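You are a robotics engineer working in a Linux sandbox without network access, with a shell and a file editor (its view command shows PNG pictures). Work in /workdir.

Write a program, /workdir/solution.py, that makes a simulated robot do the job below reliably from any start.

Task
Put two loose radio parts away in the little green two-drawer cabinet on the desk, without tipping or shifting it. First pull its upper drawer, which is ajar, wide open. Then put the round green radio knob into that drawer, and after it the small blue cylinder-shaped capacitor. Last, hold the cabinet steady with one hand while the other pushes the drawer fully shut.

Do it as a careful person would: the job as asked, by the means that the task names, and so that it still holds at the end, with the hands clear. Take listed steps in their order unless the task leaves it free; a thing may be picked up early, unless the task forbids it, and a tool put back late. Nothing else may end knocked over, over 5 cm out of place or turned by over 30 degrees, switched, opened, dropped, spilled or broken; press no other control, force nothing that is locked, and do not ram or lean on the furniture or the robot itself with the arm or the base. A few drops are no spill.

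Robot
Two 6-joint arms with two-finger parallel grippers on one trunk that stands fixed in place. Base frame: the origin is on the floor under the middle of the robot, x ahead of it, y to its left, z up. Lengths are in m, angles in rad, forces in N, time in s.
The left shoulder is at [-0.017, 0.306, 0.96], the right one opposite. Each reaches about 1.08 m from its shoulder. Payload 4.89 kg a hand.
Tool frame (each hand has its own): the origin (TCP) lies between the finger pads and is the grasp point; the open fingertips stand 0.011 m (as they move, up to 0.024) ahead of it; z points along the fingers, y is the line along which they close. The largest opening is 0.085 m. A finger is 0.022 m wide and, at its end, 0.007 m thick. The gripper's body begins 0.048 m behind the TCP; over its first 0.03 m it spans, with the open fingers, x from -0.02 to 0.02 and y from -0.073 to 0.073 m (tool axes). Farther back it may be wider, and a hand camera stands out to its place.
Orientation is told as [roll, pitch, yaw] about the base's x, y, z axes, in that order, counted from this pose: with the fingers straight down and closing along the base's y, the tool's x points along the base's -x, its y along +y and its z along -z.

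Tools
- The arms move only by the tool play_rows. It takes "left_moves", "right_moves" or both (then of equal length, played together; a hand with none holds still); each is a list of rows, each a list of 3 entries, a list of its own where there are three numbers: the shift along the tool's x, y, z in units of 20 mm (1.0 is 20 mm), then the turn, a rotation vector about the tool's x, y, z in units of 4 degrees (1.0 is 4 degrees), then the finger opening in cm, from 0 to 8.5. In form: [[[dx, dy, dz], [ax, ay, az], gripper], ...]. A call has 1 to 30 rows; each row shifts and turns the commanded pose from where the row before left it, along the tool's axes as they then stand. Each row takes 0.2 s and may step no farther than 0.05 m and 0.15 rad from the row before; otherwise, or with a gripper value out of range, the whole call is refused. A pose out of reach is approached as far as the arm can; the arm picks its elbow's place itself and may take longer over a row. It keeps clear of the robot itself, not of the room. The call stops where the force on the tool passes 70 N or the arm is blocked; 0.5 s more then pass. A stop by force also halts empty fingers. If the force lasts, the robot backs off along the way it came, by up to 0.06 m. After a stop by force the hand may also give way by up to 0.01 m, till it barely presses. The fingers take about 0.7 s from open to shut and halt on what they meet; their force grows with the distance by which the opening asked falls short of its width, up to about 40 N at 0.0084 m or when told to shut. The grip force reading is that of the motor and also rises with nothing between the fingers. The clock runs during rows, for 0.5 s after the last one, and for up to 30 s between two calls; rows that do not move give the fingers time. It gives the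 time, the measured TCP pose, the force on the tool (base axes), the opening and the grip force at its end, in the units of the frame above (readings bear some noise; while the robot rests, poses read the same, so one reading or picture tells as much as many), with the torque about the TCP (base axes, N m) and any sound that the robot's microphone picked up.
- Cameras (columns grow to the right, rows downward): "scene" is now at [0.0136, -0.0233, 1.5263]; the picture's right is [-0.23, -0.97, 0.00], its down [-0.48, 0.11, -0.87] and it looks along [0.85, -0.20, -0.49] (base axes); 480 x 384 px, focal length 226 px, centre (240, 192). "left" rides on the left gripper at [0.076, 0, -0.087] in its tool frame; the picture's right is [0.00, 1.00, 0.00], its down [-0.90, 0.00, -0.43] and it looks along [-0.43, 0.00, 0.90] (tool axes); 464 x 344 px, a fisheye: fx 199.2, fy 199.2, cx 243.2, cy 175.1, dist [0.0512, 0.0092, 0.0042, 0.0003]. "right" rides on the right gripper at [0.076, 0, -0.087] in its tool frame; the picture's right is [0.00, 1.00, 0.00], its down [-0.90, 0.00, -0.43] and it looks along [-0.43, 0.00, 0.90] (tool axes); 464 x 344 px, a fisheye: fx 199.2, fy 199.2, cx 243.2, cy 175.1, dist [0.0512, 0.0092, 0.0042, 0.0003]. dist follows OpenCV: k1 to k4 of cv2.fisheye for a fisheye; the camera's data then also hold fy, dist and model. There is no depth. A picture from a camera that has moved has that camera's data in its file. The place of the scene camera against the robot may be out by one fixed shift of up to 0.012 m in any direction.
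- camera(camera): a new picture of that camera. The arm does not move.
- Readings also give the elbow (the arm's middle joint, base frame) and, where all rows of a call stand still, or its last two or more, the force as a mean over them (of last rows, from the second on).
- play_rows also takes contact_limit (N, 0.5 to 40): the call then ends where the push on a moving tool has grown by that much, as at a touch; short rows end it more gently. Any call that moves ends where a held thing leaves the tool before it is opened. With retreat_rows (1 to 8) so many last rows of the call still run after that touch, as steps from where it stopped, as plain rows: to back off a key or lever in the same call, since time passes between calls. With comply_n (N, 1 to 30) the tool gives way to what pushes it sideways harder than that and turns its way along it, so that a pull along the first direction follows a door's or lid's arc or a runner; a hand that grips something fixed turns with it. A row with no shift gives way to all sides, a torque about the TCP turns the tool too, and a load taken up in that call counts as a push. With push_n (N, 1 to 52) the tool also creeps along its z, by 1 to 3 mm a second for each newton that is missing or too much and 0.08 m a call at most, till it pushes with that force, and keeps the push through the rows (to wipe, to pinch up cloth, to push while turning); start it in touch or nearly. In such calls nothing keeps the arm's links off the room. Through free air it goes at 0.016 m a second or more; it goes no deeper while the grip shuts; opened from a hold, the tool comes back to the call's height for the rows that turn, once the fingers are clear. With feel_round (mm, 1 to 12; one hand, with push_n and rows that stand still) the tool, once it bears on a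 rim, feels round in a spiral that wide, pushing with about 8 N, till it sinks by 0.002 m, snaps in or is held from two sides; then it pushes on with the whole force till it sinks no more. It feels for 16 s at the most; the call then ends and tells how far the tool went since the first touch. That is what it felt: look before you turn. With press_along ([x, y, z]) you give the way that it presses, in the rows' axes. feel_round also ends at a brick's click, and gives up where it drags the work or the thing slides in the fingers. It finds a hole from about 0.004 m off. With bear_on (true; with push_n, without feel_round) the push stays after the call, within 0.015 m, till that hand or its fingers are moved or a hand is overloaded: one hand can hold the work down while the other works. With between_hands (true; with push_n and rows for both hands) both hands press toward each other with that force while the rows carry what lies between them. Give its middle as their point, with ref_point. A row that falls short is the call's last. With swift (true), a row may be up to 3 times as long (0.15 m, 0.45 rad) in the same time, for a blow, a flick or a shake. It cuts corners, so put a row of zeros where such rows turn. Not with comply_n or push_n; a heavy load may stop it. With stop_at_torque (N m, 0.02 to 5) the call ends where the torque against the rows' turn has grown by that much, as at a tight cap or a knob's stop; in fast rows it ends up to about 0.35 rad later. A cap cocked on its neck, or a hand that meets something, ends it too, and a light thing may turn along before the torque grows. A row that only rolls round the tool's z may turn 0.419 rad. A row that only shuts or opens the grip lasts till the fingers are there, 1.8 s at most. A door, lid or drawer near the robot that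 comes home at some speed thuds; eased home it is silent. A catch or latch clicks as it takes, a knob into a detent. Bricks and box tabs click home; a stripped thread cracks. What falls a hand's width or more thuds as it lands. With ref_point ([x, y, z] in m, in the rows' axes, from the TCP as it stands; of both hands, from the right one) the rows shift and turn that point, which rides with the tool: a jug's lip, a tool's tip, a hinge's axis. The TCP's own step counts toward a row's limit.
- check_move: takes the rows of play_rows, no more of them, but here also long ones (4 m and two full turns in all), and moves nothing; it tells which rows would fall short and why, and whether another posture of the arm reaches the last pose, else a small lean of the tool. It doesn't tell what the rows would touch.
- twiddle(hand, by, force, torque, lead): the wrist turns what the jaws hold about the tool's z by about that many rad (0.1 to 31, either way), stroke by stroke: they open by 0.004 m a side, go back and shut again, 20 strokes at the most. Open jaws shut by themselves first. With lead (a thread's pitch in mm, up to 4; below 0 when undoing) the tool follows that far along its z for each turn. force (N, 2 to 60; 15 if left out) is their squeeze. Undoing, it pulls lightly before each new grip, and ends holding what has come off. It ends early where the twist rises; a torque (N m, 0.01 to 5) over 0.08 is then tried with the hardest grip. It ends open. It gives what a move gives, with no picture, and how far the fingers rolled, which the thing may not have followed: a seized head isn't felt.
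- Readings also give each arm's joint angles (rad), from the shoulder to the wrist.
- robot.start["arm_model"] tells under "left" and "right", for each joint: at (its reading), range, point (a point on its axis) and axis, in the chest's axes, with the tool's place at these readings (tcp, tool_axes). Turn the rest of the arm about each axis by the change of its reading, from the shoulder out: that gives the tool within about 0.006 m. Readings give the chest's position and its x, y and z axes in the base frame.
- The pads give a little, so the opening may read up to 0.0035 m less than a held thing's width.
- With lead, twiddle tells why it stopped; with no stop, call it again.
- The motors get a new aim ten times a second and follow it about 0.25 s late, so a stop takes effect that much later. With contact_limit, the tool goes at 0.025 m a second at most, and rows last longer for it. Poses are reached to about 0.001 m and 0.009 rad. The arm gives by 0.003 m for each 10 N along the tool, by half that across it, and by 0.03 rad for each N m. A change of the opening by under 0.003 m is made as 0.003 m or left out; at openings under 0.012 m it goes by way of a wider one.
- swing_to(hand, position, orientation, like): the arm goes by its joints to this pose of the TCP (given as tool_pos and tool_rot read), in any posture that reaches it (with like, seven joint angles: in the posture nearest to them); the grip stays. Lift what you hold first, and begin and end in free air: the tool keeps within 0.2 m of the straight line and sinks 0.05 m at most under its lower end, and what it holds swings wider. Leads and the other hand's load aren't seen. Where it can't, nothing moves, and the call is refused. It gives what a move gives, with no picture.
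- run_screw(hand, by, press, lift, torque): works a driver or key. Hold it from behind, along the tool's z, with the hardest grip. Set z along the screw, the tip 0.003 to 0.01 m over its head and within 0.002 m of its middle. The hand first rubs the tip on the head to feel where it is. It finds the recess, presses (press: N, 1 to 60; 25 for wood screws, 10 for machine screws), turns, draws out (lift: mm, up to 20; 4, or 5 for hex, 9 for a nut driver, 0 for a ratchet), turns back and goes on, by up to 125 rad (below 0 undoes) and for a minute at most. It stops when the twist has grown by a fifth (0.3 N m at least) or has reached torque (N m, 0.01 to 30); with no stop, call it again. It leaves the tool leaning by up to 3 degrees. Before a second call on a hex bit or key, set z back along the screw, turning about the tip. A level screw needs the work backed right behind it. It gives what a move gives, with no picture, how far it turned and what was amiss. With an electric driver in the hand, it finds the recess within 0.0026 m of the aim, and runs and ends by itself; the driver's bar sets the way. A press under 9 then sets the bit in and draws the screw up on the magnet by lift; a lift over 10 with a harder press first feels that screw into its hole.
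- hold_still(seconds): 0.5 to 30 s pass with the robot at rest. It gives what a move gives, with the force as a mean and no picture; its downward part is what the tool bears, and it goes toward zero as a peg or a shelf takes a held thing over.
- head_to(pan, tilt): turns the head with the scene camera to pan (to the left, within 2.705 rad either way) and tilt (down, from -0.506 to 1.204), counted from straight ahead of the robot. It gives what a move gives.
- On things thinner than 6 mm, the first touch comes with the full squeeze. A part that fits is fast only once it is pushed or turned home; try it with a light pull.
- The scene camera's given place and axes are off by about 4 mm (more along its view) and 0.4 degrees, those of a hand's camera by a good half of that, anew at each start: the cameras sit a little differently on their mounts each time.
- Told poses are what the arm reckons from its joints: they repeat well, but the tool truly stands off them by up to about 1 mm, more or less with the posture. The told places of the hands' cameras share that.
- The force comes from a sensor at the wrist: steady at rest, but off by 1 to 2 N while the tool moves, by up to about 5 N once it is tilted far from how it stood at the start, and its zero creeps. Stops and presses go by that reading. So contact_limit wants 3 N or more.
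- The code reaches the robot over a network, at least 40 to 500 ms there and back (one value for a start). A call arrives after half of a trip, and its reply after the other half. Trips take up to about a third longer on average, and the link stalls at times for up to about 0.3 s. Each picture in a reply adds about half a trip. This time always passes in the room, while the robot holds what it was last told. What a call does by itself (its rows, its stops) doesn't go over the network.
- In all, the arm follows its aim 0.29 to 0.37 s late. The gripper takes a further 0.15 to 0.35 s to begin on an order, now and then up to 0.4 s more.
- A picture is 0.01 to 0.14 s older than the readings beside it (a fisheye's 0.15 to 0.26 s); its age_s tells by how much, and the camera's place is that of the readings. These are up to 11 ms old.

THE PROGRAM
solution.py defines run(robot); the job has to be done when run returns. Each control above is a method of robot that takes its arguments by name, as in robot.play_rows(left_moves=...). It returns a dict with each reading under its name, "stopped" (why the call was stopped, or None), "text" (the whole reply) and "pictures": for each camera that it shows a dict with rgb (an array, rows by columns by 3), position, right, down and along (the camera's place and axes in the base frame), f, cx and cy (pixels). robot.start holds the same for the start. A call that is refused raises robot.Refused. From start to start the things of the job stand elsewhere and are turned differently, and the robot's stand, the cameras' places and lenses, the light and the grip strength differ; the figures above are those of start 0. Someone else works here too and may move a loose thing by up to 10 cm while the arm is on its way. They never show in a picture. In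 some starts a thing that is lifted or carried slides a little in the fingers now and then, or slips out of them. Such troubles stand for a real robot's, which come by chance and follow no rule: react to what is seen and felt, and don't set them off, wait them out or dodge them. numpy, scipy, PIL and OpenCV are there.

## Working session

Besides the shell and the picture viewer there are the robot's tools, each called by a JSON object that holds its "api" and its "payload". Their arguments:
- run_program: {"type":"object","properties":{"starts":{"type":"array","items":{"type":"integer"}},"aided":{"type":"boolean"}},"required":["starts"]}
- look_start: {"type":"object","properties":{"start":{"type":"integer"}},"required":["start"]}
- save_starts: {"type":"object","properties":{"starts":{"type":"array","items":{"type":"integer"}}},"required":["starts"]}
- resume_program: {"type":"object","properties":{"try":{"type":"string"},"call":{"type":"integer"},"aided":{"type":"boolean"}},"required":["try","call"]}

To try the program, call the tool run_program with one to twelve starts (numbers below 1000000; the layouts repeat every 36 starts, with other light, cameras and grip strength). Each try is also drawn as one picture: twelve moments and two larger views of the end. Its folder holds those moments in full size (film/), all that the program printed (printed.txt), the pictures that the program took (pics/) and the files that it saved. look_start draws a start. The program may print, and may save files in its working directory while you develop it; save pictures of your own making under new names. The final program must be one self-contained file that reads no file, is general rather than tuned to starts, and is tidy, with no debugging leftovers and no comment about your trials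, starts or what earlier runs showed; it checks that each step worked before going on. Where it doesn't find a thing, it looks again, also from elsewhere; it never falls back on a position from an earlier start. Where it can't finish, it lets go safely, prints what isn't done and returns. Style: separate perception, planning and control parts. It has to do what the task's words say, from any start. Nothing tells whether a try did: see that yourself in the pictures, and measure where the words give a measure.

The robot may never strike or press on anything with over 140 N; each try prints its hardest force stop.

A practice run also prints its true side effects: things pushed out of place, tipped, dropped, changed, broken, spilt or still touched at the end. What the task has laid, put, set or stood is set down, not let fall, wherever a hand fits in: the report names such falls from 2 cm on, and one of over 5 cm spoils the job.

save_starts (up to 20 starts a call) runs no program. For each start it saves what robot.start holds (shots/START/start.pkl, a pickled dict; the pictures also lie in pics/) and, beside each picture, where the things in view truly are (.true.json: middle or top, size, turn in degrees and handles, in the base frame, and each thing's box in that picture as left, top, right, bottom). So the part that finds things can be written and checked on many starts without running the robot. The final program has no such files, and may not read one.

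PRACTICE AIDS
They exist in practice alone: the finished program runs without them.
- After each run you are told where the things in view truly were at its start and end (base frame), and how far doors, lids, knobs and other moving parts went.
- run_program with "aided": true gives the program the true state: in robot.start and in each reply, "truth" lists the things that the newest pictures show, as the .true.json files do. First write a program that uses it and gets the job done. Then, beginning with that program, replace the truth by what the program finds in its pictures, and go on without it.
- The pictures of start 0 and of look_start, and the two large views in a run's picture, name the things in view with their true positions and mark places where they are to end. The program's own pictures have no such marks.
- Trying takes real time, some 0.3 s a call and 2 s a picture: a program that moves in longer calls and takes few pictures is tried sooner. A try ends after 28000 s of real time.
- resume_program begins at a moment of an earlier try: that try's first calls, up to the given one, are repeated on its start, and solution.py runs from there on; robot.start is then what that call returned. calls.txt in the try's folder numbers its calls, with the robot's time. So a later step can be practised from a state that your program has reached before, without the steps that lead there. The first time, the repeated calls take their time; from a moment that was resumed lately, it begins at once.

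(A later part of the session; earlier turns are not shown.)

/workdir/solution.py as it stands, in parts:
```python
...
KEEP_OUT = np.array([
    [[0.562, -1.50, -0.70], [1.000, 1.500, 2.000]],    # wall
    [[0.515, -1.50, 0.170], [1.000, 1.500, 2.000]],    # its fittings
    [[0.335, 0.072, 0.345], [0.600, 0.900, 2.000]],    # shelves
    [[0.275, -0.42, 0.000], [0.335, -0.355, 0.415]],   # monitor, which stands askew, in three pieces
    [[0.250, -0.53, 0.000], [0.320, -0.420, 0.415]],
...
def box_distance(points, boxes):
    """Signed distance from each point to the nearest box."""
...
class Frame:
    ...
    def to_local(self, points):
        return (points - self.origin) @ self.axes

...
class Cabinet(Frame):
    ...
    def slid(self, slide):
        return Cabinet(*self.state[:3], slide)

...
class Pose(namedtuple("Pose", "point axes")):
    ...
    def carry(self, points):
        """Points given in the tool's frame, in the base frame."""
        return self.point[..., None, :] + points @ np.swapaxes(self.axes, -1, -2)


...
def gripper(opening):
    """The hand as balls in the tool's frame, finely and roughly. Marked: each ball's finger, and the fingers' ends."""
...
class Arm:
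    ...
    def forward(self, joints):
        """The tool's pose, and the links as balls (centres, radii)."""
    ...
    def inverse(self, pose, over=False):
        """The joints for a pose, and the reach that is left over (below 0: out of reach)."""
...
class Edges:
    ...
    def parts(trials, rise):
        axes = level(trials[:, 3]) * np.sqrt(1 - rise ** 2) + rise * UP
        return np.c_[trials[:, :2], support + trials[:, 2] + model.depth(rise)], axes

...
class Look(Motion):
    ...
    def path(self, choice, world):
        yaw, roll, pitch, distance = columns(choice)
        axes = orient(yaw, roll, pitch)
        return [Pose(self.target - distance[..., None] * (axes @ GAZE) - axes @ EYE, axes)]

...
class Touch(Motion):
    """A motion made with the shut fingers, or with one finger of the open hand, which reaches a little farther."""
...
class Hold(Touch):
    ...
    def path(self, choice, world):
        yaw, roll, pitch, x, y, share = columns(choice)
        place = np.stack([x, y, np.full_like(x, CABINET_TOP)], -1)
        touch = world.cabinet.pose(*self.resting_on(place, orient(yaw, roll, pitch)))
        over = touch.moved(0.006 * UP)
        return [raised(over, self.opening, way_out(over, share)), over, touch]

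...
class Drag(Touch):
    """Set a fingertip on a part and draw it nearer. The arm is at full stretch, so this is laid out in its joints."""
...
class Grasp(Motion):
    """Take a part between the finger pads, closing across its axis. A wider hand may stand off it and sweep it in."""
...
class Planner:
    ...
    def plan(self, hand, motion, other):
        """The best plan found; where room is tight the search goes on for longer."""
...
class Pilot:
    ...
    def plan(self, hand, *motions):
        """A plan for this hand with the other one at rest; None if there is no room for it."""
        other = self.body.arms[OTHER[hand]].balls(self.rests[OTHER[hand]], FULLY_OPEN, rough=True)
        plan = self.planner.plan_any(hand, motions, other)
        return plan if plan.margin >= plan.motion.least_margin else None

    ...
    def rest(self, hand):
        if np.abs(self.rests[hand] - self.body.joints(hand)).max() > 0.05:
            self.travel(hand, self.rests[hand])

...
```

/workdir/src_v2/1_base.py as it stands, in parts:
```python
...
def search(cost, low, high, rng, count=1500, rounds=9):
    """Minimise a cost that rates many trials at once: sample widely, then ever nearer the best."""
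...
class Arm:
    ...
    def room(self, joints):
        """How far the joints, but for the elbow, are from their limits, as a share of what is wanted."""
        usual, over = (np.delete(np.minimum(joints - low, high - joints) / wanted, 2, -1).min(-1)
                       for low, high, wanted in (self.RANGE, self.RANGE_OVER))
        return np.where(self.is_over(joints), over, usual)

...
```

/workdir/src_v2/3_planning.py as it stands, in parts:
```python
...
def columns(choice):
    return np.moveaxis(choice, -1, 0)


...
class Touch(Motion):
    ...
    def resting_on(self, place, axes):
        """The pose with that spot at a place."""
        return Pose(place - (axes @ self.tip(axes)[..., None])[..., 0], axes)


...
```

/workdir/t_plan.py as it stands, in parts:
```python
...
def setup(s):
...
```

View /workdir/v/a.png

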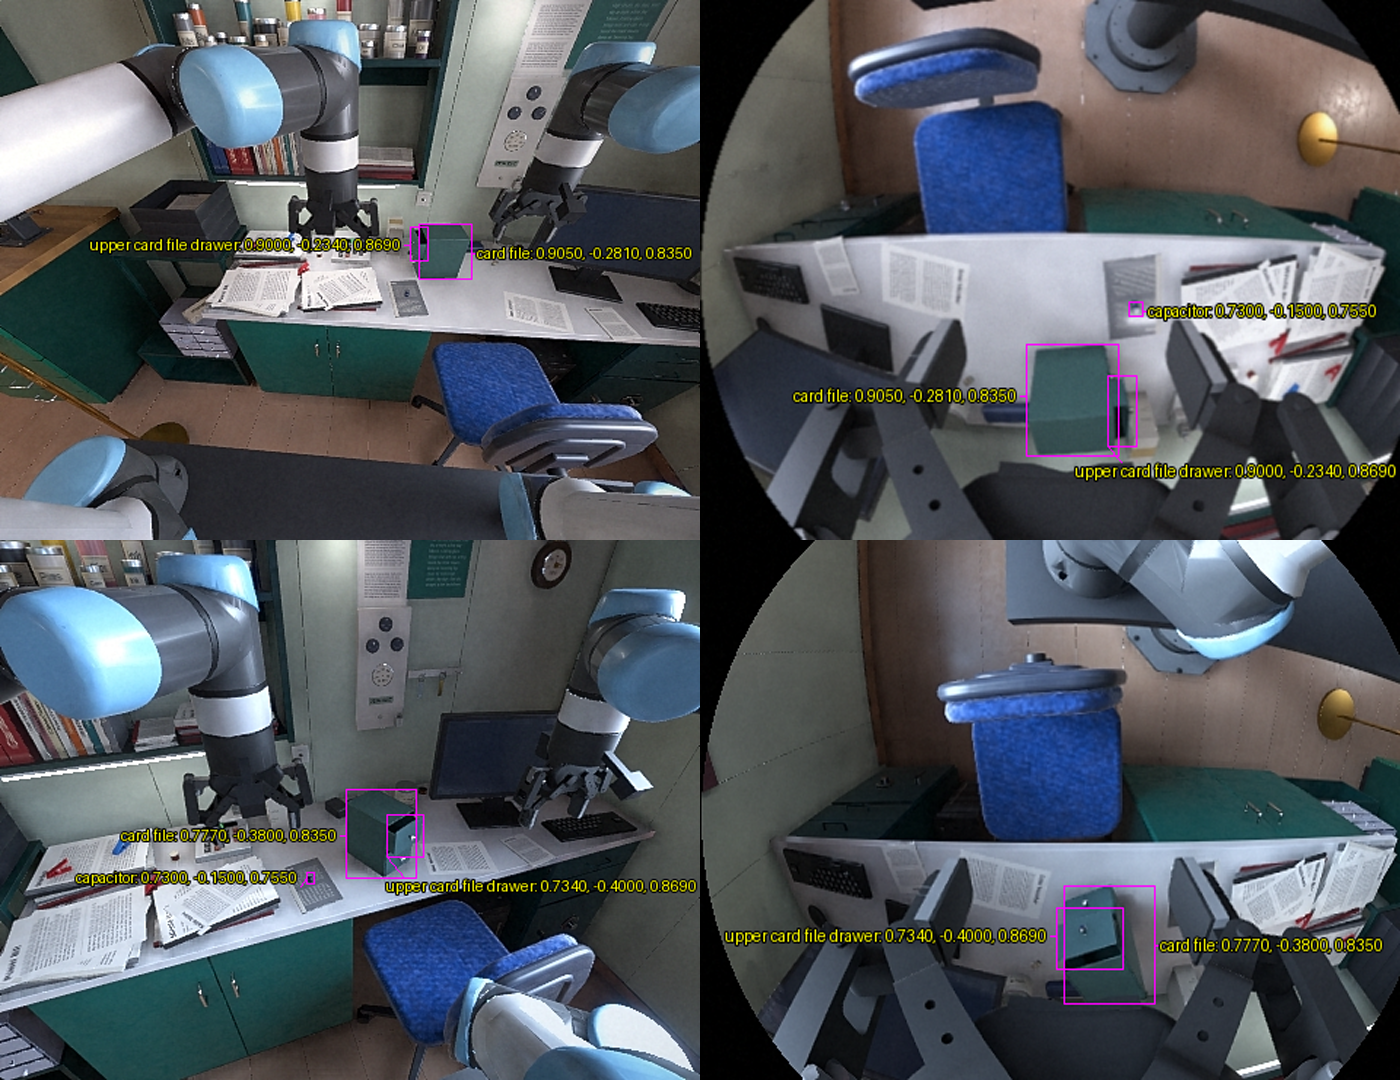

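View /workdir/v/b.png

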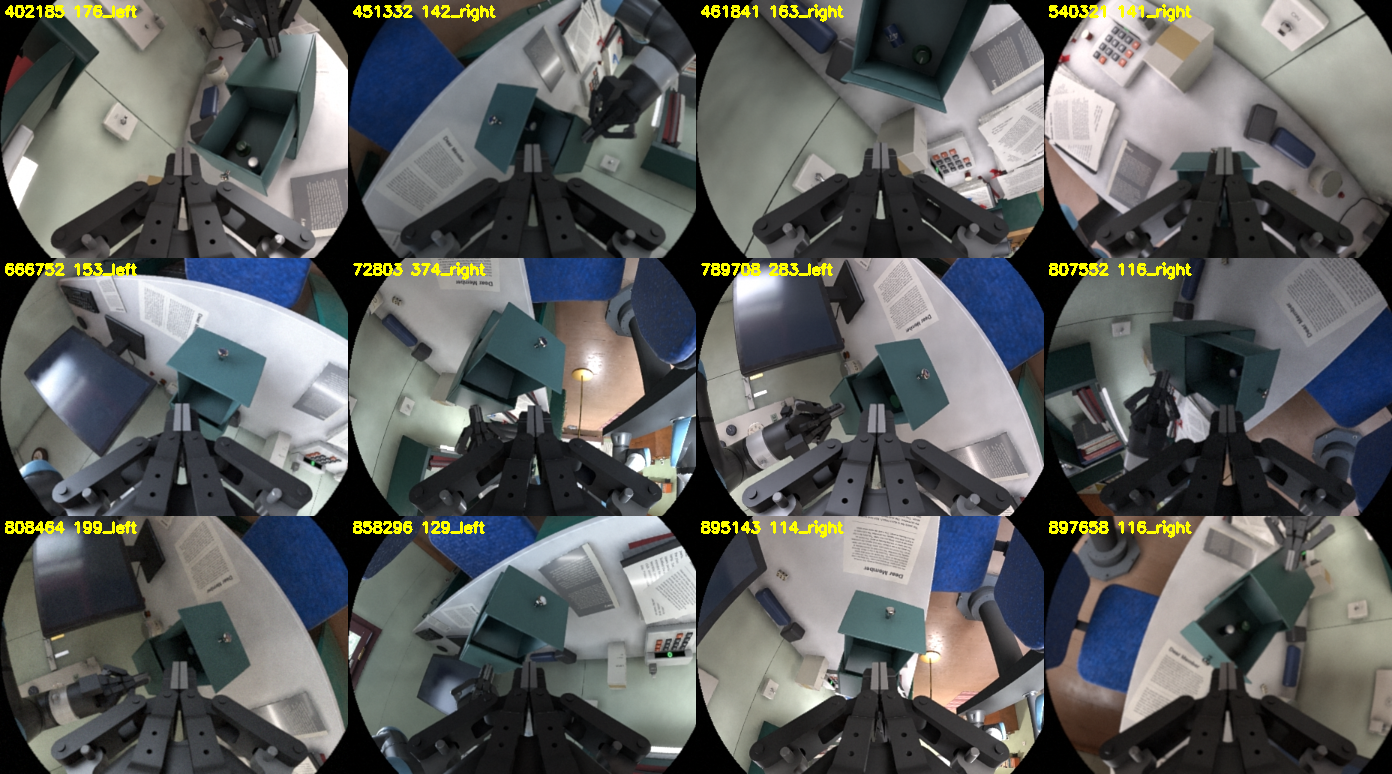

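```bash
cd /workdir; cat dev.py | head -50; cat > t_two.py <<'E'
import t_plan as T,sys,numpy as np,time
S=T.S
from dev import why
def worst(p,W,P):
    a=P.arms['right']; h=S.gripper(p.motion.opening); o=[]; sp=[]
    for i,pose in enumerate(p.motion.path(p.choice,W)):
        B=pose.carry(h.centres); j,s=a.inverse(pose,p.motion.over); sp.append(s); L,r=a.forward(j)[1]
        d=np.array([S.box_distance(W.desk.to_local(B),S.KEEP_OUT[k:k+1])-h.radii for k in range(len(S.KEEP_OUT))])
        o.append((d.min(),(S.box_distance(W.cabinet.to_local(B),W.cabinet.boxes)-h.radii).min(),(S.box_distance(W.cabinet.to_local(L),W.cabinet.boxes)-r).min(),(S.box_distance(W.desk.to_local(L),S.KEEP_OUT)-r).min()))
    return 'mm: hand-clutter %.0f hand-cab %.0f link-cab %.0f link-clutter %.0f reach %.0f'%(*np.min(o,0)*1e3,min(sp)*1e3)
s=int(sys.argv[1]); W,P,rest=T.setup(s); a=P.arms['right']; k=W.parts[S.KNOB]
print(s,'desk',W.desk.to_local(k.centre).round(3),'cab',W.cabinet.to_local(k.centre).round(3))
for slide in (.025,0.):
    W.cabinet=W.cabinet.slid(slide)
    for over in (False,True):
        for o in S.Touch.OPENINGS:
            p=P.plan('right',S.Drag(o,k,a,over),rest['left'])
            print(slide,'drag',over,o,'c%.0f m%.2f'%(p.cost,p.margin),p.choice.round(2),worst(p,W,P),flush=True)
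        g=S.Grasp(k,.054); g.over=over; p=P.plan('right',g,rest['left'])
        print(slide,'grasp',over,'c%.0f m%.2f'%(p.cost,p.margin),p.choice.round(2),worst(p,W,P),flush=True)
E
export OMP_NUM_THREADS=1 OPENBLAS_NUM_THREADS=1; nproc; (timeout 550 python t_two.py 9 > f1.txt 2>&1 &  timeout 550 python t_two.py 14 > f2.txt 2>&1; wait); cat f1.txt f2.txt; cmp solution.py final_v2.py
```

```text
import glob,pickle,types,sys
import numpy as np
def source(): return ''.join(open(f).read() for f in sorted(glob.glob('/workdir/src/[0-9]_*.py')))
def load():
    import os,importlib.util
    p=f'/tmp/built_{os.getpid()}.py'; open(p,'w').write(source())
    spec=importlib.util.spec_from_file_location('built',p); m=importlib.util.module_from_spec(spec); sys.modules['built']=m; spec.loader.exec_module(m); return m
NAMES='reach joint furnL furnH deskL deskH cabL cabH parts self other'.split()
def why(P,p,other):
    path=p.motion.path(p.choice,P.world); ch=p.motion.checks(path,P.world)
    M=np.array([P.margins(p.hand,*P.arms[p.hand].inverse(c.pose,p.motion.over),c,p.motion,other) for c in ch])
    return ','.join('%s%.1f'%(NAMES[i],M[:,i].min()) for i in np.argsort(M.min(0))[:3] if M[:,i].min()<1)
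np.set_printoptions(precision=4,suppress=True,linewidth=200)
def start(s): return pickle.load(open(f'/workdir/shots/{s}/start.pkl','rb'))
def rd_pose(S,r,h): return S.Pose(np.array(r[h+'_tool_pos']), S.Rotation.from_euler('xyz',r[h+'_tool_rot']).as_matrix()*[-1,1,-1])
def rd_balls(S,arms,r):
    b=[arms[h].balls(np.delete(r[h+'_joint angles'],2),round(min(r[h+'_width'],.085),3)) for h in arms]
    return np.r_[b[0][0],b[1][0]],np.r_[b[0][1],b[1][1]]
def mk_arms(S,d): return {h:S.Arm(d['arm_model'][h],np.array(d['chest position'])) for h in('right','left')}
def true_cab(S,T):
    t=T['card file']; d=T['upper card file drawer']
    h=np.array(d['handles'][0]); c=np.array(t['centre']); y1=np.arctan2(*(h-c)[1::-1]); y2=np.radians(t['yaw']-90)
    y=np.angle(np.exp(1j*y1)+np.exp(1j*y2))
    return S.Cabinet(c[0],c[1],y,d['now'])
1
9 desk [0.429 0.062 0.008] cab [ 0.078 -0.118  0.008]
0.025 drag False 0.0 c136 m-2.69 [-0.95  1.09 -1.33  0.    0.83  0.13  0.66  0.07] mm: hand-clutter 6 hand-cab -4 link-cab -32 link-clutter 9 reach 26
0.025 drag False 0.06 c203 m-3.76 [-0.74  0.95 -1.72  0.    0.37  0.15  0.74 -0.52] mm: hand-clutter -1 hand-cab 0 link-cab -15 link-clutter 22 reach 47
0.025 grasp False c232 m-4.54 [2.78 0.11 1.03 0.01 0.01 0.67 0.15] mm: hand-clutter -13 hand-cab -23 link-cab -11 link-clutter 40 reach 54
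0.025 drag True 0.0 c122 m-2.33 [-0.65  1.35 -2.44  0.01  0.84  0.07  0.09  0.43] mm: hand-clutter 4 hand-cab -12 link-cab 16 link-clutter 40 reach -0
0.025 drag True 0.06 c190 m-2.18 [-0.53  1.34 -3.14  0.    0.55  0.13  0.05  0.41] mm: hand-clutter -33 hand-cab -11 link-cab 22 link-clutter 26 reach 0
0.025 grasp True c282 m-5.95 [2.83 0.15 1.3  0.   0.   0.14 0.22] mm: hand-clutter -6 hand-cab -30 link-cab 1 link-clutter 46 reach -3
0.0 drag False 0.0 c52 m-0.79 [-0.58  1.04 -1.62  0.01  0.92  0.14  0.71 -0.14] mm: hand-clutter 9 hand-cab -4 link-cab 1 link-clutter 52 reach 68
0.0 drag False 0.06 c136 m-2.72 [-0.55  0.82 -2.04  0.    0.97  0.12  0.61 -0.55] mm: hand-clutter 3 hand-cab 0 link-cab -7 link-clutter 65 reach 67
0.0 grasp False c241 m-4.54 [2.77 0.12 1.03 0.01 0.   0.57 0.1 ] mm: hand-clutter -15 hand-cab -23 link-cab -14 link-clutter 38 reach 51
0.0 drag True 0.0 c150 m-2.90 [-0.51  1.21 -1.84  0.    0.44  0.02  0.07  0.12] mm: hand-clutter 2 hand-cab -14 link-cab 8 link-clutter 35 reach 0
0.0 drag True 0.06 c184 m-2.29 [-0.53  1.33 -3.14  0.    0.8   0.03  0.    0.18] mm: hand-clutter -31 hand-cab -11 link-cab 27 link-clutter 44 reach 0
0.0 grasp True c331 m-7.07 [ 2.81  0.04  1.23  0.01 -0.    0.29  0.11] mm: hand-clutter -4 hand-cab -35 link-cab 7 link-clutter 46 reach -9
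14 desk [0.547 0.042 0.008] cab [-0.393 -0.003  0.008]
0.025 drag False 0.0 c205 m-3.99 [ 0.4   1.02  1.57  0.01  0.7   0.    0.76 -0.8 ] mm: hand-clutter -2 hand-cab 42 link-cab -48 link-clutter 14 reach -5
0.025 drag False 0.06 c173 m-4.62 [ 0.45  0.99 -2.87  0.01  0.97 -0.03  0.69 -0.94] mm: hand-clutter 8 hand-cab 29 link-cab -55 link-clutter 24 reach 0
0.025 grasp False c271 m-6.33 [-2.72  0.11  0.99  0.01  0.01  0.59  0.21] mm: hand-clutter -3 hand-cab 50 link-cab -76 link-clutter 13 reach -5
0.025 drag True 0.0 c164 m-2.29 [-0.08  1.48 -2.67  0.01  0.99  0.12  0.    0.99] mm: hand-clutter 6 hand-cab 57 link-cab 5 link-clutter 17 reach -9
0.025 drag True 0.06 c182 m-3.84 [0.01 1.5  2.57 0.   0.62 0.03 0.16 0.68] mm: hand-clutter -5 hand-cab 37 link-cab 3 link-clutter 15 reach -15
0.025 grasp True c402 m-11.64 [-3.01  0.13  1.3   0.01  0.01  0.46  0.11] mm: hand-clutter 2 hand-cab 51 link-cab 0 link-clutter 27 reach -47
0.0 drag False 0.0 c210 m-5.22 [ 0.29  1.01  1.57  0.01  0.55  0.    0.74 -0.65] mm: hand-clutter -9 hand-cab 47 link-cab -63 link-clutter 26 reach 1
0.0 drag False 0.06 c215 m-4.41 [ 0.49  0.93 -2.89  0.    1.   -0.02  0.13 -1.  ] mm: hand-clutter -3 hand-cab 88 link-cab -53 link-clutter 23 reach -4
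0.0 grasp False c270 m-6.32 [-2.74  0.09  1.    0.01  0.01  0.74  0.22] mm: hand-clutter -3 hand-cab 19 link-cab -76 link-clutter 13 reach -5
0.0 drag True 0.0 c164 m-2.47 [-0.08  1.47  2.51  0.01  0.99  0.12  0.01  1.  ] mm: hand-clutter 6 hand-cab 53 link-cab 4 link-clutter 17 reach -10
0.0 drag True 0.06 c156 m-3.19 [0.01 1.5  2.52 0.   0.91 0.02 0.18 0.55] mm: hand-clutter -2 hand-cab 47 link-cab 3 link-clutter 12 reach -13
0.0 grasp True c405 m-11.98 [ 3.14 -0.2   1.3   0.01  0.    0.43  0.12] mm: hand-clutter 2 hand-cab 55 link-cab 8 link-clutter 24 reach -48
```

```bash
cd /workdir; cat > t_static.py <<'E'
import t_plan as T,sys,numpy as np
S=T.S; R=S.Rotation
s=int(sys.argv[1]); W,P,rest=T.setup(s); a=P.arms['right']; k=W.parts[S.KNOB]; rng=np.random.default_rng(1)
heading=np.arctan2(*(k.centre-a.base)[1::-1])
def ev(c,o,over,cab):
    aside,slant,spin,dx,dy=S.columns(c); m=S.Touch(o); h=S.gripper(o)
    ax=R.from_euler("ZYZ",np.stack([heading+aside,-slant,spin],-1)).as_matrix()*[-1,1,-1]
    pose=m.resting_on(k.centre*[1,1,0]+k.top*S.UP+np.stack([dx,dy,0*dx],-1),ax)
    j,sp=a.inverse(pose,over); L,r=a.forward(j)[1]; B=pose.carry(h.centres)
    g=lambda f,b,p,r:(S.box_distance(f.to_local(p),b)-r).min(-1)
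    return np.stack([g(W.desk,S.KEEP_OUT,B,h.radii),g(cab,cab.boxes,B,h.radii),g(cab,cab.boxes,L,r),g(W.desk,S.KEEP_OUT,L,r),
       (B[...,2]-h.radii)[...,~h.blade].min(-1)-S.DESK_HEIGHT,(L[...,2]-r).min(-1)-S.DESK_HEIGHT,np.where(sp>0,.01+sp,sp),a.room(j)*.05],-1),j
for slide in (.025,0.,.113):
    cab=W.cabinet.slid(slide)
    for over in (False,True):
        for o in (0.,.06,.085):
            best=min((S.search(lambda c:-ev(c,o,over,cab)[0].min(-1),[-1.6,0,-np.pi,-.006,-.006],[1.6,1.57,np.pi,.006,.006],rng,4000,16) for _ in range(2)),key=lambda x:x[1])
            m,j=ev(best[0],o,over,cab)
            print(s,slide,over,o,'best %.0f mm'%(-best[1]*1e3),(m*1e3).round(),best[0].round(3),j.round(2),flush=True)
E
export OMP_NUM_THREADS=1 OPENBLAS_NUM_THREADS=1; timeout 280 python t_static.py 9; timeout 280 python t_static.py 14
```

```text
9 0.025 False 0.0 best -7 mm [  6.  -7.  -7.  23.   3.  -7.  63. 152.] [-0.644  1.109 -1.705 -0.006  0.006] [0.26 1.44 0.73 3.17 2.16 2.04]
9 0.025 False 0.06 best -5 mm [-5. -5. -4. 51. -5. 26. 74. 96.] [-0.531  0.912 -2.361 -0.006  0.006] [0.24 1.37 0.8  3.   1.99 2.71]
9 0.025 False 0.085 best -5 mm [-4. -5. -5. 52. -5. 19. 73. 52.] [-0.44   0.914 -2.564 -0.006  0.006] [0.24 1.38 0.79 3.04 1.91 2.84]
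9 0.025 True 0.0 best -4 mm [11. -4. 27. 37. -4. 25. -4. 61.] [-0.647  1.351 -2.296 -0.006  0.006] [-2.53 -1.63  0.    3.49  0.58 -0.5 ]
9 0.025 True 0.06 best -8 mm [ 1. -8. 40. -4. -7. 11. -8.  4.] [-0.857  1.538  1.001 -0.005  0.005] [-2.5  -1.65  0.    3.17  0.31  2.24]
9 0.025 True 0.085 best -8 mm [ -8.  -8.   8.  63.  -8.  37.  -8. 121.] [-0.335  1.131 -2.712 -0.003  0.006] [-2.58 -1.6   0.    3.65  0.98 -0.11]
9 0.0 False 0.0 best -1 mm [  8.  -1.  -1.  40.   8.   5.  73. 167.] [-0.588  1.066 -1.762 -0.006  0.006] [0.24 1.4  0.79 3.17 2.09 2.08]
9 0.0 False 0.06 best -2 mm [  7.  -2.  -2.  66.  -2.  62.  85. 177.] [-0.463  0.762 -2.14  -0.006  0.006] [0.21 1.29 0.86 2.87 1.87 2.47]
9 0.0 False 0.085 best -3 mm [  1.  -3.  -3.  62.  -3.  60.  84. 140.] [-0.344  0.732 -2.348 -0.004  0.006] [0.2  1.3  0.86 2.86 1.78 2.58]
9 0.0 True 0.0 best -4 mm [11. -4. 30. 37. -4. 25. -4. 61.] [-0.647  1.351 -2.296 -0.006  0.006] [-2.53 -1.63  0.    3.49  0.58 -0.5 ]
9 0.0 True 0.06 best -6 mm [-6. -6. 43.  1. -6. 15. 10. -2.] [-0.738  1.52   2.103 -0.006  0.006] [-2.51 -1.66  0.03  3.21  0.44  1.15]
9 0.0 True 0.085 best -8 mm [ -8.  -8.  18.  63.  -8.  37.  -8. 121.] [-0.335  1.13  -2.711 -0.003  0.006] [-2.58 -1.6   0.    3.66  0.98 -0.11]
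9 0.113 False 0.0 best -15 mm [-15. -15. -15.   9.  51. 146. -13. 120.] [-0.68   0.299  2.74   0.004  0.001] [ 0.14  1.54  0.    1.79  1.73 -2.18]
9 0.113 False 0.06 best -15 mm [ 19. -15. -15.  50.  50. 147.  -6. 117.] [ 0.473  0.386  0.935 -0.001 -0.006] [ 0.04  1.55  0.    1.86  1.34 -1.57]
9 0.113 False 0.085 best -17 mm [ 11.  -6. -17.  47.  50. 143. -16. 116.] [ 0.601  0.405  1.043 -0.006 -0.006] [ 0.04  1.55  0.    1.84  1.29 -1.8 ]
9 0.113 True 0.0 best -10 mm [  9. -10.  -9.  32. -10.  23.  -8.  54.] [-0.664  1.361  0.992 -0.006  0.006] [-2.52 -1.63  0.    3.48  0.56  2.5 ]
9 0.113 True 0.06 best -9 mm [ 1. -9. -3.  3. -6. 15. -4. 23.] [-0.808  1.521  1.051 -0.003  0.006] [-2.51 -1.64  0.    3.21  0.37  2.22]
9 0.113 True 0.085 best -14 mm [ -3. -14.  -6.   1.  -2.  16. -14. -13.] [-0.914  1.555  0.965 -0.003  0.006] [-2.51 -1.64  0.    3.13  0.26  2.24]
14 0.025 False 0.0 best -32 mm [-32. 155. -32.  -3.  17.  40. -32.  61.] [-0.623  0.955  1.577 -0.006  0.001] [ 0.17  1.72  0.    2.58  2.05 -1.2 ]
14 0.025 False 0.06 best -30 mm [-30. 161. -30.  -3.  12.  52. -30.  65.] [-0.747  0.884 -0.433 -0.006  0.004] [0.18 1.7  0.   2.44 2.11 0.95]
14 0.025 False 0.085 best -30 mm [-30. 161. -30.  -1.   5.  50. -30.  65.] [-0.805  0.861 -0.467 -0.006  0.006] [0.18 1.71 0.   2.39 2.14 1.05]
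14 0.025 True 0.0 best -10 mm [  2.  82. -10.  30. -10.   9. -10.  17.] [-0.046  1.452  2.487 -0.006 -0.006] [-2.78 -1.65  0.    3.18  1.36  0.68]
14 0.025 True 0.06 best -2 mm [14. 86. -2. 33. -2.  2. -2.  0.] [ 0.028  1.552  2.429 -0.006 -0.006] [-2.78 -1.66  0.    3.07  1.43  0.71]
14 0.025 True 0.085 best -6 mm [-6. 91. -6. 33.  1.  3. -6.  2.] [ 0.106  1.57   2.533 -0.006 -0.006] [-2.78 -1.66  0.    3.06  1.51  0.61]
14 0.0 False 0.0 best -32 mm [-32. 155. -32.  -3.  17.  40. -32.  61.] [-0.623  0.955  1.575 -0.006  0.001] [ 0.17  1.72  0.    2.58  2.05 -1.19]
14 0.0 False 0.06 best -30 mm [-30. 161. -30.  -2.  11.  49. -30.  65.] [-0.754  0.892 -0.451 -0.006  0.002] [0.18 1.71 0.   2.45 2.12 0.97]
14 0.0 False 0.085 best -30 mm [-30. 161. -30.  -1.   6.  51. -30.  65.] [-0.805  0.856 -0.468 -0.006  0.006] [0.18 1.7  0.   2.39 2.14 1.05]
14 0.0 True 0.0 best -10 mm [  2.  82. -10.  30. -10.   9. -10.  17.] [-0.046  1.452  2.487 -0.006 -0.006] [-2.78 -1.65  0.    3.18  1.36  0.68]
14 0.0 True 0.06 best -2 mm [14. 86. -2. 33. -2.  2. -2.  0.] [ 0.028  1.552  2.429 -0.006 -0.006] [-2.78 -1.66  0.    3.07  1.43  0.71]
14 0.0 True 0.085 best -6 mm [-6. 91. -6. 33.  1.  3. -6.  2.] [ 0.106  1.57   2.532 -0.006 -0.006] [-2.78 -1.66  0.    3.06  1.51  0.61]
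14 0.113 False 0.0 best -32 mm [-32. 155. -32.  -3.  17.  40. -32.  61.] [-0.623  0.955  1.575 -0.006  0.001] [ 0.17  1.72  0.    2.58  2.05 -1.19]
14 0.113 False 0.06 best -30 mm [-30. 162. -30.  -3.  13.  52. -30.  66.] [-0.745  0.883 -0.432 -0.006  0.004] [0.18 1.7  0.   2.44 2.11 0.95]
14 0.113 False 0.085 best -30 mm [-30. 161. -30.  -1.   6.  51. -30.  65.] [-0.805  0.856 -0.468 -0.006  0.006] [0.18 1.7  0.   2.39 2.14 1.05]
14 0.113 True 0.0 best -10 mm [  4.  82. -10.  31. -10.   9. -10.  17.] [-0.038  1.452 -2.488 -0.006 -0.006] [-2.78 -1.65  0.    3.18  1.36 -0.63]
14 0.113 True 0.06 best -2 mm [14. 86. -2. 33. -2.  2. -2.  0.] [ 0.028  1.552  2.429 -0.006 -0.006] [-2.78 -1.66  0.    3.07  1.43  0.71]
14 0.113 True 0.085 best -6 mm [-6. 91. -6. 33.  1.  3. -6.  2.] [ 0.106  1.57   2.533 -0.006 -0.006] [-2.78 -1.66  0.    3.06  1.51  0.61]
```

{"api": "run_program", "payload": {"starts": [434529,291774,877889,487608,491016,916201,37433,899148,601603,676327,89929,521632]}}

```text
start 434529: the program ran to its end; ended at 392 s after 51 calls; force stops 0; side effects: none; picture: runs/038_start434529/film.png
truly, at the start (base frame, m): upper card file drawer middle [0.9, -0.234, 0.869], slid to 0.025 (shut 0.0, open 0.116); capacitor middle [0.73, -0.15, 0.755], turned -90.0 degrees; card file middle [0.905, -0.281, 0.835], turned -174.0 degrees
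truly, at the end (base frame, m): upper card file drawer middle [0.89, -0.149, 0.869], slid to 0.1104 (shut 0.0, open 0.116); inside of the upper card file drawer top [0.892, -0.162, 0.846], turned -174.0 degrees; capacitor middle [0.73, -0.15, 0.755], turned -90.0 degrees; card file middle [0.905, -0.281, 0.835], turned -174.0 degrees
truly, parts that move: upper card file drawer slides from 0 (shut) to 116 (open) mm: 25 at the start, 25 to 110.4 on the way, 110.4 at the end; lower card file drawer slides from 0 (shut) to 116 (open) mm: 0 at the start, 0 to 0 on the way, 0 at the end; desk light switch turns from 0 (shut) to 44 (open) degrees: 44 at the start, 44 to 44 on the way, 44 at the end; weather board reset key slides from 0 (shut) to 3 (open) mm: -0 at the start, -0 to -0 on the way, -0 at the end; adding machine total key slides from 0 (shut) to 3 (open) mm: -0 at the start, -0 to -0 on the way, -0 at the end; adding machine minus key slides from 0 (shut) to 3 (open) mm: -0 at the start, -0 to -0 on the way, -0 at the end; adding machine plus key slides from 0 (shut) to 3 (open) mm: -0 at the start, -0 to -0 on the way, -0 at the end; adding machine three key slides from 0 (shut) to 3 (open) mm: -0 at the start, -0 to -0 on the way, -0 at the end
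Trying again: the knob cannot be taken with the drawer open.
Trying again: the knob cannot be taken with the drawer open.
Trying again: the knob cannot be taken with the drawer open.
Trying again: the knob cannot be taken with the drawer open.
Trying again: the knob cannot be taken with the drawer open.
Trying again: the knob cannot be taken with the drawer open.
Trying again: the knob cannot be taken with the drawer open.
Trying again: the knob cannot be taken with the drawer open.
Not done: put the knob in, put the capacitor in, shut the drawer.

start 291774: the program ran to its end; ended at 421 s after 114 calls; force stops 0; side effects: none; picture: runs/038_start291774/film.png
truly, at the start (base frame, m): upper card file drawer middle [0.758, -0.429, 0.869], slid to 0.025 (shut 0.0, open 0.116); radio knob middle [0.908, -0.267, 0.743], turned 137.0 degrees; inside of the upper card file drawer top [0.765, -0.419, 0.846], turned -32.0 degrees; capacitor middle [0.73, -0.15, 0.755], turned -90.0 degrees; card file middle [0.783, -0.389, 0.835], turned -32.0 degrees
truly, at the end (base frame, m): upper card file drawer middle [0.771, -0.408, 0.869], slid to 0.0 (shut 0.0, open 0.116); radio knob middle [0.769, -0.39, 0.855], turned 129.0 degrees; capacitor middle [0.764, -0.441, 0.861], turned -142.0 degrees; card file middle [0.783, -0.389, 0.835], turned -32.0 degrees
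truly, parts that move: upper card file drawer slides from 0 (shut) to 116 (open) mm: 25 at the start, -0 to 110.9 on the way, 0 at the end; lower card file drawer slides from 0 (shut) to 116 (open) mm: 0 at the start, 0 to 0 on the way, 0 at the end; weather board reset key slides from 0 (shut) to 3 (open) mm: -0 at the start, -0 to -0 on the way, -0 at the end; desk light switch turns from 0 (shut) to 44 (open) degrees: 44 at the start, 44 to 44 on the way, 44 at the end; adding machine total key slides from 0 (shut) to 3 (open) mm: -0 at the start, -0 to -0 on the way, -0 at the end; adding machine minus key slides from 0 (shut) to 3 (open) mm: -0 at the start, -0 to -0 on the way, -0 at the end; adding machine plus key slides from 0 (shut) to 3 (open) mm: -0 at the start, -0 to -0 on the way, -0 at the end; adding machine three key slides from 0 (shut) to 3 (open) mm: -0 at the start, -0 to -0 on the way, -0 at the end
Both parts are in the drawer, and it is shut.

start 877889: the program ran to its end; ended at 504 s after 124 calls; force stops 0; side effects: none; picture: runs/038_start877889/film.png
truly, at the start (base frame, m): upper card file drawer middle [0.851, -0.344, 0.869], slid to 0.025 (shut 0.0, open 0.116); capacitor middle [0.73, -0.2, 0.755], turned -90.0 degrees; card file middle [0.831, -0.387, 0.835], turned 155.0 degrees
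truly, at the end (base frame, m): upper card file drawer middle [0.841, -0.367, 0.869], slid to 0.0 (shut 0.0, open 0.116); radio knob middle [0.875, -0.348, 0.855], turned 65.0 degrees; inside of the upper card file drawer top [0.835, -0.379, 0.846], turned 155.0 degrees; capacitor middle [0.832, -0.327, 0.861], turned 42.0 degrees; card file middle [0.831, -0.387, 0.835], turned 155.0 degrees
truly, parts that move: upper card file drawer slides from 0 (shut) to 116 (open) mm: 25 at the start, -0 to 109.5 on the way, 0 at the end; desk light switch turns from 0 (shut) to 44 (open) degrees: 44 at the start, 44 to 44 on the way, 44 at the end; lower card file drawer slides from 0 (shut) to 116 (open) mm: 0 at the start, 0 to 0 on the way, 0 at the end; adding machine total key slides from 0 (shut) to 3 (open) mm: -0 at the start, -0 to -0 on the way, -0 at the end; adding machine minus key slides from 0 (shut) to 3 (open) mm: -0 at the start, -0 to -0 on the way, -0 at the end; adding machine three key slides from 0 (shut) to 3 (open) mm: -0 at the start, -0 to -0 on the way, -0 at the end; adding machine plus key slides from 0 (shut) to 3 (open) mm: -0 at the start, -0 to -0 on the way, -0 at the end; adding machine six key slides from 0 (shut) to 3 (open) mm: -0 at the start, -0 to -0 on the way, -0 at the end
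Both parts are in the drawer, and it is shut.

start 487608: the program ran to its end; ended at 335 s after 102 calls; force stops 0; side effects: none; picture: runs/038_start487608/film.png
truly, at the start (base frame, m): upper card file drawer middle [0.754, -0.402, 0.869], slid to 0.025 (shut 0.0, open 0.116); radio knob middle [0.941, -0.101, 0.743], turned 95.0 degrees; capacitor middle [0.73, -0.15, 0.755], turned -90.0 degrees; card file middle [0.715, -0.375, 0.835], turned 55.0 degrees; letter middle [0.69, -0.616, 0.735], its own corners [[0.591, -0.698, 0.735], [0.734, -0.736, 0.735], [0.788, -0.533, 0.736], [0.645, -0.495, 0.735]], 100% lying open
truly, at the end (base frame, m): radio knob middle [0.768, -0.379, 0.855], turned 39.0 degrees; capacitor middle [0.722, -0.389, 0.861], turned -101.0 degrees; card file middle [0.715, -0.375, 0.835], turned 55.0 degrees; letter middle [0.69, -0.616, 0.735], its own corners [[0.591, -0.698, 0.735], [0.734, -0.736, 0.735], [0.788, -0.533, 0.736], [0.645, -0.495, 0.735]], 100% lying open
truly, parts that move: upper card file drawer slides from 0 (shut) to 116 (open) mm: 25 at the start, -0 to 109.8 on the way, 0 at the end; weather board reset key slides from 0 (shut) to 3 (open) mm: -0 at the start, -0 to -0 on the way, -0 at the end; desk light switch turns from 0 (shut) to 44 (open) degrees: 44 at the start, 44 to 44 on the way, 44 at the end; lower card file drawer slides from 0 (shut) to 116 (open) mm: 0 at the start, 0 to 0 on the way, 0 at the end; adding machine total key slides from 0 (shut) to 3 (open) mm: -0 at the start, -0 to -0 on the way, -0 at the end; adding machine minus key slides from 0 (shut) to 3 (open) mm: -0 at the start, -0 to -0 on the way, -0 at the end; adding machine three key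 slides from 0 (shut) to 3 (open) mm: -0 at the start, -0 to -0 on the way, -0 at the end; adding machine plus key slides from 0 (shut) to 3 (open) mm: -0 at the start, -0 to -0 on the way, -0 at the end
Both parts are in the drawer, and it is shut.

start 491016: the program ran to its end; ended at 652 s after 194 calls; force stops 0; side effects: none; picture: runs/038_start491016/film.png
truly, at the start (base frame, m): upper card file drawer middle [0.803, -0.418, 0.869], slid to 0.025 (shut 0.0, open 0.116); inside of the upper card file drawer top [0.816, -0.42, 0.846], turned -97.0 degrees; capacitor middle [0.73, -0.15, 0.755], turned -90.0 degrees; card file middle [0.85, -0.424, 0.835], turned -97.0 degrees
truly, at the end (base frame, m): upper card file drawer middle [0.828, -0.421, 0.869], slid to 0.0 (shut 0.0, open 0.116); radio knob middle [0.854, -0.423, 0.855], turned -115.0 degrees; inside of the upper card file drawer top [0.841, -0.423, 0.846], turned -97.0 degrees; card file middle [0.851, -0.424, 0.835], turned -97.0 degrees
truly, parts that move: upper card file drawer slides from 0 (shut) to 116 (open) mm: 25 at the start, -0 to 109 on the way, 0 at the end; weather board reset key slides from 0 (shut) to 3 (open) mm: -0 at the start, -0 to -0 on the way, -0 at the end; lower card file drawer slides from 0 (shut) to 116 (open) mm: 0 at the start, 0 to 0 on the way, 0 at the end; desk light switch turns from 0 (shut) to 44 (open) degrees: 44 at the start, 44 to 44 on the way, 44 at the end; adding machine minus key slides from 0 (shut) to 3 (open) mm: -0 at the start, -0 to -0 on the way, -0 at the end; adding machine plus key slides from 0 (shut) to 3 (open) mm: -0 at the start, -0 to -0 on the way, -0 at the end; adding machine total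 key slides from 0 (shut) to 3 (open) mm: -0 at the start, -0 to -0 on the way, -0 at the end; adding machine six key slides from 0 (shut) to 3 (open) mm: -0 at the start, -0 to -0 on the way, -0 at the end
Both parts are in the drawer, and it is shut.

start 916201: the program ran to its end; ended at 381 s after 117 calls; force stops 0; side effects: none; picture: runs/038_start916201/film.png
truly, at the start (base frame, m): upper card file drawer middle [0.745, -0.288, 0.869], slid to 0.025 (shut 0.0, open 0.116); capacitor middle [0.73, -0.15, 0.755], turned -90.0 degrees; card file middle [0.732, -0.334, 0.835], turned 164.0 degrees
truly, at the end (base frame, m): upper card file drawer middle [0.738, -0.312, 0.869], slid to 0.0 (shut 0.0, open 0.116); radio knob middle [0.731, -0.336, 0.855], turned 77.0 degrees; inside of the upper card file drawer top [0.735, -0.325, 0.846], turned 164.0 degrees; capacitor middle [0.737, -0.296, 0.855], turned 29.0 degrees; card file middle [0.732, -0.334, 0.835], turned 164.0 degrees
truly, parts that move: upper card file drawer slides from 0 (shut) to 116 (open) mm: 25 at the start, -0 to 110.7 on the way, 0 at the end; desk light switch turns from 0 (shut) to 44 (open) degrees: 44 at the start, 44 to 44 on the way, 44 at the end; lower card file drawer slides from 0 (shut) to 116 (open) mm: 0 at the start, 0 to 0 on the way, 0 at the end; adding machine total key slides from 0 (shut) to 3 (open) mm: -0 at the start, -0 to -0 on the way, -0 at the end; adding machine minus key slides from 0 (shut) to 3 (open) mm: -0 at the start, -0 to -0 on the way, -0 at the end; adding machine three key slides from 0 (shut) to 3 (open) mm: -0 at the start, -0 to -0 on the way, -0 at the end; adding machine clear key slides from 0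 (shut) to 3 (open) mm: -0 at the start, -0 to -0 on the way, -0 at the end; adding machine plus key slides from 0 (shut) to 3 (open) mm: -0 at the start, -0 to -0 on the way, -0 at the end
Trying again: the capacitor is not in the fingers.
Both parts are in the drawer, and it is shut.

start 37433: the program ran to its end; ended at 416 s after 117 calls; force stops 0; side effects: none; picture: runs/038_start37433/film.png
truly, at the start (base frame, m): upper card file drawer middle [0.851, -0.344, 0.869], slid to 0.025 (shut 0.0, open 0.116); capacitor middle [0.73, -0.2, 0.755], turned -90.0 degrees; card file middle [0.831, -0.387, 0.835], turned 155.0 degrees
truly, at the end (base frame, m): upper card file drawer middle [0.841, -0.367, 0.869], slid to 0.0 (shut 0.0, open 0.116); radio knob middle [0.873, -0.374, 0.855], turned -70.0 degrees; inside of the upper card file drawer top [0.835, -0.379, 0.846], turned 155.0 degrees; capacitor middle [0.836, -0.331, 0.861], turned -129.0 degrees; card file middle [0.831, -0.387, 0.835], turned 155.0 degrees
truly, parts that move: upper card file drawer slides from 0 (shut) to 116 (open) mm: 25 at the start, -0 to 110.9 on the way, 0 at the end; desk light switch turns from 0 (shut) to 44 (open) degrees: 44 at the start, 44 to 44 on the way, 44 at the end; lower card file drawer slides from 0 (shut) to 116 (open) mm: 0 at the start, 0 to 0 on the way, 0 at the end; adding machine total key slides from 0 (shut) to 3 (open) mm: -0 at the start, -0 to -0 on the way, -0 at the end; adding machine minus key slides from 0 (shut) to 3 (open) mm: -0 at the start, -0 to -0 on the way, -0 at the end; adding machine three key slides from 0 (shut) to 3 (open) mm: -0 at the start, -0 to -0 on the way, -0 at the end; adding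 machine clear key slides from 0 (shut) to 3 (open) mm: -0 at the start, -0 to -0 on the way, -0 at the end; adding machine six key slides from 0 (shut) to 3 (open) mm: -0 at the start, -0 to -0 on the way, -0 at the end
Trying again: the knob is no longer where it was.
Both parts are in the drawer, and it is shut.

start 899148: the program ran to its end; ended at 484 s after 175 calls; force stops 0; side effects: none; picture: runs/038_start899148/film.png
truly, at the start (base frame, m): upper card file drawer middle [0.803, -0.418, 0.869], slid to 0.025 (shut 0.0, open 0.116); capacitor middle [0.73, -0.15, 0.755], turned -90.0 degrees; card file middle [0.85, -0.424, 0.835], turned -97.0 degrees
truly, at the end (base frame, m): upper card file drawer middle [0.828, -0.421, 0.869], slid to 0.0 (shut 0.0, open 0.116); inside of the upper card file drawer top [0.841, -0.423, 0.846], turned -97.0 degrees; card file middle [0.85, -0.424, 0.835], turned -97.0 degrees
truly, parts that move: upper card file drawer slides from 0 (shut) to 116 (open) mm: 25 at the start, -0 to 109.1 on the way, 0 at the end; lower card file drawer slides from 0 (shut) to 116 (open) mm: 0 at the start, 0 to 0 on the way, 0 at the end; weather board reset key slides from 0 (shut) to 3 (open) mm: -0 at the start, -0 to -0 on the way, -0 at the end; desk light switch turns from 0 (shut) to 44 (open) degrees: 44 at the start, 44 to 44 on the way, 44 at the end; adding machine total key slides from 0 (shut) to 3 (open) mm: -0 at the start, -0 to -0 on the way, -0 at the end; adding machine minus key slides from 0 (shut) to 3 (open) mm: -0 at the start, -0 to -0 on the way, -0 at the end; adding machine plus key slides from 0 (shut) to 3 (open) mm: -0 at the start, -0 to -0 on the way, -0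 at the end; adding machine six key slides from 0 (shut) to 3 (open) mm: -0 at the start, -0 to -0 on the way, -0 at the end
Both parts are in the drawer, and it is shut.

start 601603: the program ran to its end; ended at 321 s after 100 calls; force stops 0; side effects: none; picture: runs/038_start601603/film.png
truly, at the start (base frame, m): upper card file drawer middle [0.762, 0.287, 0.869], slid to 0.025 (shut 0.0, open 0.116); radio knob middle [0.829, 0.541, 0.743], turned 68.0 degrees; inside of the upper card file drawer top [0.772, 0.294, 0.846], turned -57.0 degrees; capacitor middle [0.622, 0.41, 0.755], turned -45.0 degrees; card file middle [0.801, 0.313, 0.835], turned -57.0 degrees
truly, at the end (base frame, m): upper card file drawer middle [0.782, 0.301, 0.869], slid to 0.0 (shut 0.0, open 0.116); card file middle [0.801, 0.313, 0.835], turned -57.0 degrees
truly, parts that move: upper card file drawer slides from 0 (shut) to 116 (open) mm: 25 at the start, -0 to 111.3 on the way, 0 at the end; lower card file drawer slides from 0 (shut) to 116 (open) mm: 0 at the start, 0 to 0 on the way, 0 at the end; desk light switch turns from 0 (shut) to 44 (open) degrees: 44 at the start, 44 to 44 on the way, 44 at the end; weather board reset key slides from 0 (shut) to 3 (open) mm: -0 at the start, -0 to -0 on the way, -0 at the end; adding machine total key slides from 0 (shut) to 3 (open) mm: -0 at the start, -0 to -0 on the way, -0 at the end; adding machine minus key slides from 0 (shut) to 3 (open) mm: -0 at the start, -0 to -0 on the way, -0 at the end; adding machine plus key slides from 0 (shut) to 3 (open) mm: -0 at the start, -0 to -0 on the way, -0 at the end; adding machine three key slides from 0 (shut) to 3 (open) mm: -0 at the start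, -0 to -0 on the way, -0 at the end
Both parts are in the drawer, and it is shut.

start 676327: the program ran to its end; ended at 632 s after 215 calls; force stops 0; side effects: none; picture: runs/038_start676327/film.png
truly, at the start (base frame, m): upper card file drawer middle [0.846, -0.369, 0.869], slid to 0.025 (shut 0.0, open 0.116); capacitor middle [0.73, -0.15, 0.755], turned -90.0 degrees; card file middle [0.799, -0.371, 0.835], turned 92.0 degrees
truly, at the end (base frame, m): capacitor middle [0.838, -0.39, 0.861], turned -169.0 degrees; card file middle [0.799, -0.371, 0.835], turned 92.0 degrees
truly, parts that move: upper card file drawer slides from 0 (shut) to 116 (open) mm: 25 at the start, -0 to 112.3 on the way, 0 at the end; desk light switch turns from 0 (shut) to 44 (open) degrees: 44 at the start, 44 to 44 on the way, 44 at the end; lower card file drawer slides from 0 (shut) to 116 (open) mm: 0 at the start, 0 to 0 on the way, 0 at the end; desk window left casement turns from 0 (shut) to 104 (open) degrees: 0 at the start, 0 to 0 on the way, 0 at the end; adding machine total key slides from 0 (shut) to 3 (open) mm: -0 at the start, -0 to -0 on the way, -0 at the end; adding machine minus key slides from 0 (shut) to 3 (open) mm: -0 at the start, -0 to -0 on the way, -0 at the end; adding machine plus key slides from 0 (shut) to 3 (open) mm: -0 at the start, -0 to -0 on the way, -0 at the end; adding machine three key slides from 0 (shut) to 3 (open) mm: -0 at the start, -0 to -0 on the way, -0 at the end
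Trying again: the knob is not in the fingers.
Trying again: the knob is not in the fingers.
Both parts are in the drawer, and it is shut.

start 89929: the program ran to its end; ended at 375 s after 122 calls; force stops 0; side effects: none; picture: runs/038_start89929/film.png
truly, at the start (base frame, m): upper card file drawer middle [0.745, -0.288, 0.869], slid to 0.025 (shut 0.0, open 0.116); capacitor middle [0.73, -0.15, 0.755], turned -90.0 degrees; card file middle [0.732, -0.334, 0.835], turned 164.0 degrees
truly, at the end (base frame, m): upper card file drawer middle [0.738, -0.312, 0.869], slid to 0.0 (shut 0.0, open 0.116); inside of the upper card file drawer top [0.735, -0.325, 0.846], turned 164.0 degrees; capacitor middle [0.732, -0.316, 0.861], turned -150.0 degrees; card file middle [0.732, -0.334, 0.835], turned 164.0 degrees
truly, parts that move: upper card file drawer slides from 0 (shut) to 116 (open) mm: 25 at the start, -0 to 110.1 on the way, 0 at the end; desk light switch turns from 0 (shut) to 44 (open) degrees: 44 at the start, 44 to 44 on the way, 44 at the end; lower card file drawer slides from 0 (shut) to 116 (open) mm: 0 at the start, 0 to 0 on the way, 0 at the end; adding machine total key slides from 0 (shut) to 3 (open) mm: -0 at the start, -0 to -0 on the way, -0 at the end; adding machine minus key slides from 0 (shut) to 3 (open) mm: -0 at the start, -0 to -0 on the way, -0 at the end; adding machine three key slides from 0 (shut) to 3 (open) mm: -0 at the start, -0 to -0 on the way, -0 at the end; adding machine clear key slides from 0 (shut) to 3 (open) mm: -0 at the start, -0 to -0 on the way, -0 at the end; adding machine plus key slides from 0 (shut) to 3 (open) mm: -0 at the start, -0 to -0 on the way, -0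 at the end
Trying again: the knob is not in the fingers.
Both parts are in the drawer, and it is shut.

start 521632: the program ran to its end; ended at 396 s after 118 calls; force stops 0; side effects: none; picture: runs/038_start521632/film.png
truly, at the start (base frame, m): upper card file drawer middle [0.749, -0.348, 0.869], slid to 0.025 (shut 0.0, open 0.116); capacitor middle [0.73, -0.2, 0.755], turned -90.0 degrees; card file middle [0.702, -0.354, 0.835], turned 97.0 degrees
truly, at the end (base frame, m): upper card file drawer middle [0.724, -0.351, 0.869], slid to 0.0 (shut 0.0, open 0.116); card file middle [0.702, -0.354, 0.835], turned 97.0 degrees
truly, parts that move: upper card file drawer slides from 0 (shut) to 116 (open) mm: 25 at the start, -0 to 109.9 on the way, 0 at the end; desk light switch turns from 0 (shut) to 44 (open) degrees: 44 at the start, 44 to 44 on the way, 44 at the end; adding machine total key slides from 0 (shut) to 3 (open) mm: -0 at the start, -0 to -0 on the way, -0 at the end; adding machine minus key slides from 0 (shut) to 3 (open) mm: -0 at the start, -0 to -0 on the way, -0 at the end; lower card file drawer slides from 0 (shut) to 116 (open) mm: 0 at the start, 0 to 0 on the way, 0 at the end; adding machine plus key slides from 0 (shut) to 3 (open) mm: -0 at the start, -0 to -0 on the way, -0 at the end; adding machine six key slides from 0 (shut) to 3 (open) mm: -0 at the start, -0 to -0 on the way, -0 at the end; adding machine nine key slides from 0 (shut) to 3 (open) mm: -0 at the start, -0 to -0 on the way, -0 at the end
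Trying again: the knob is not in the fingers.
Both parts are in the drawer, and it is shut.
```

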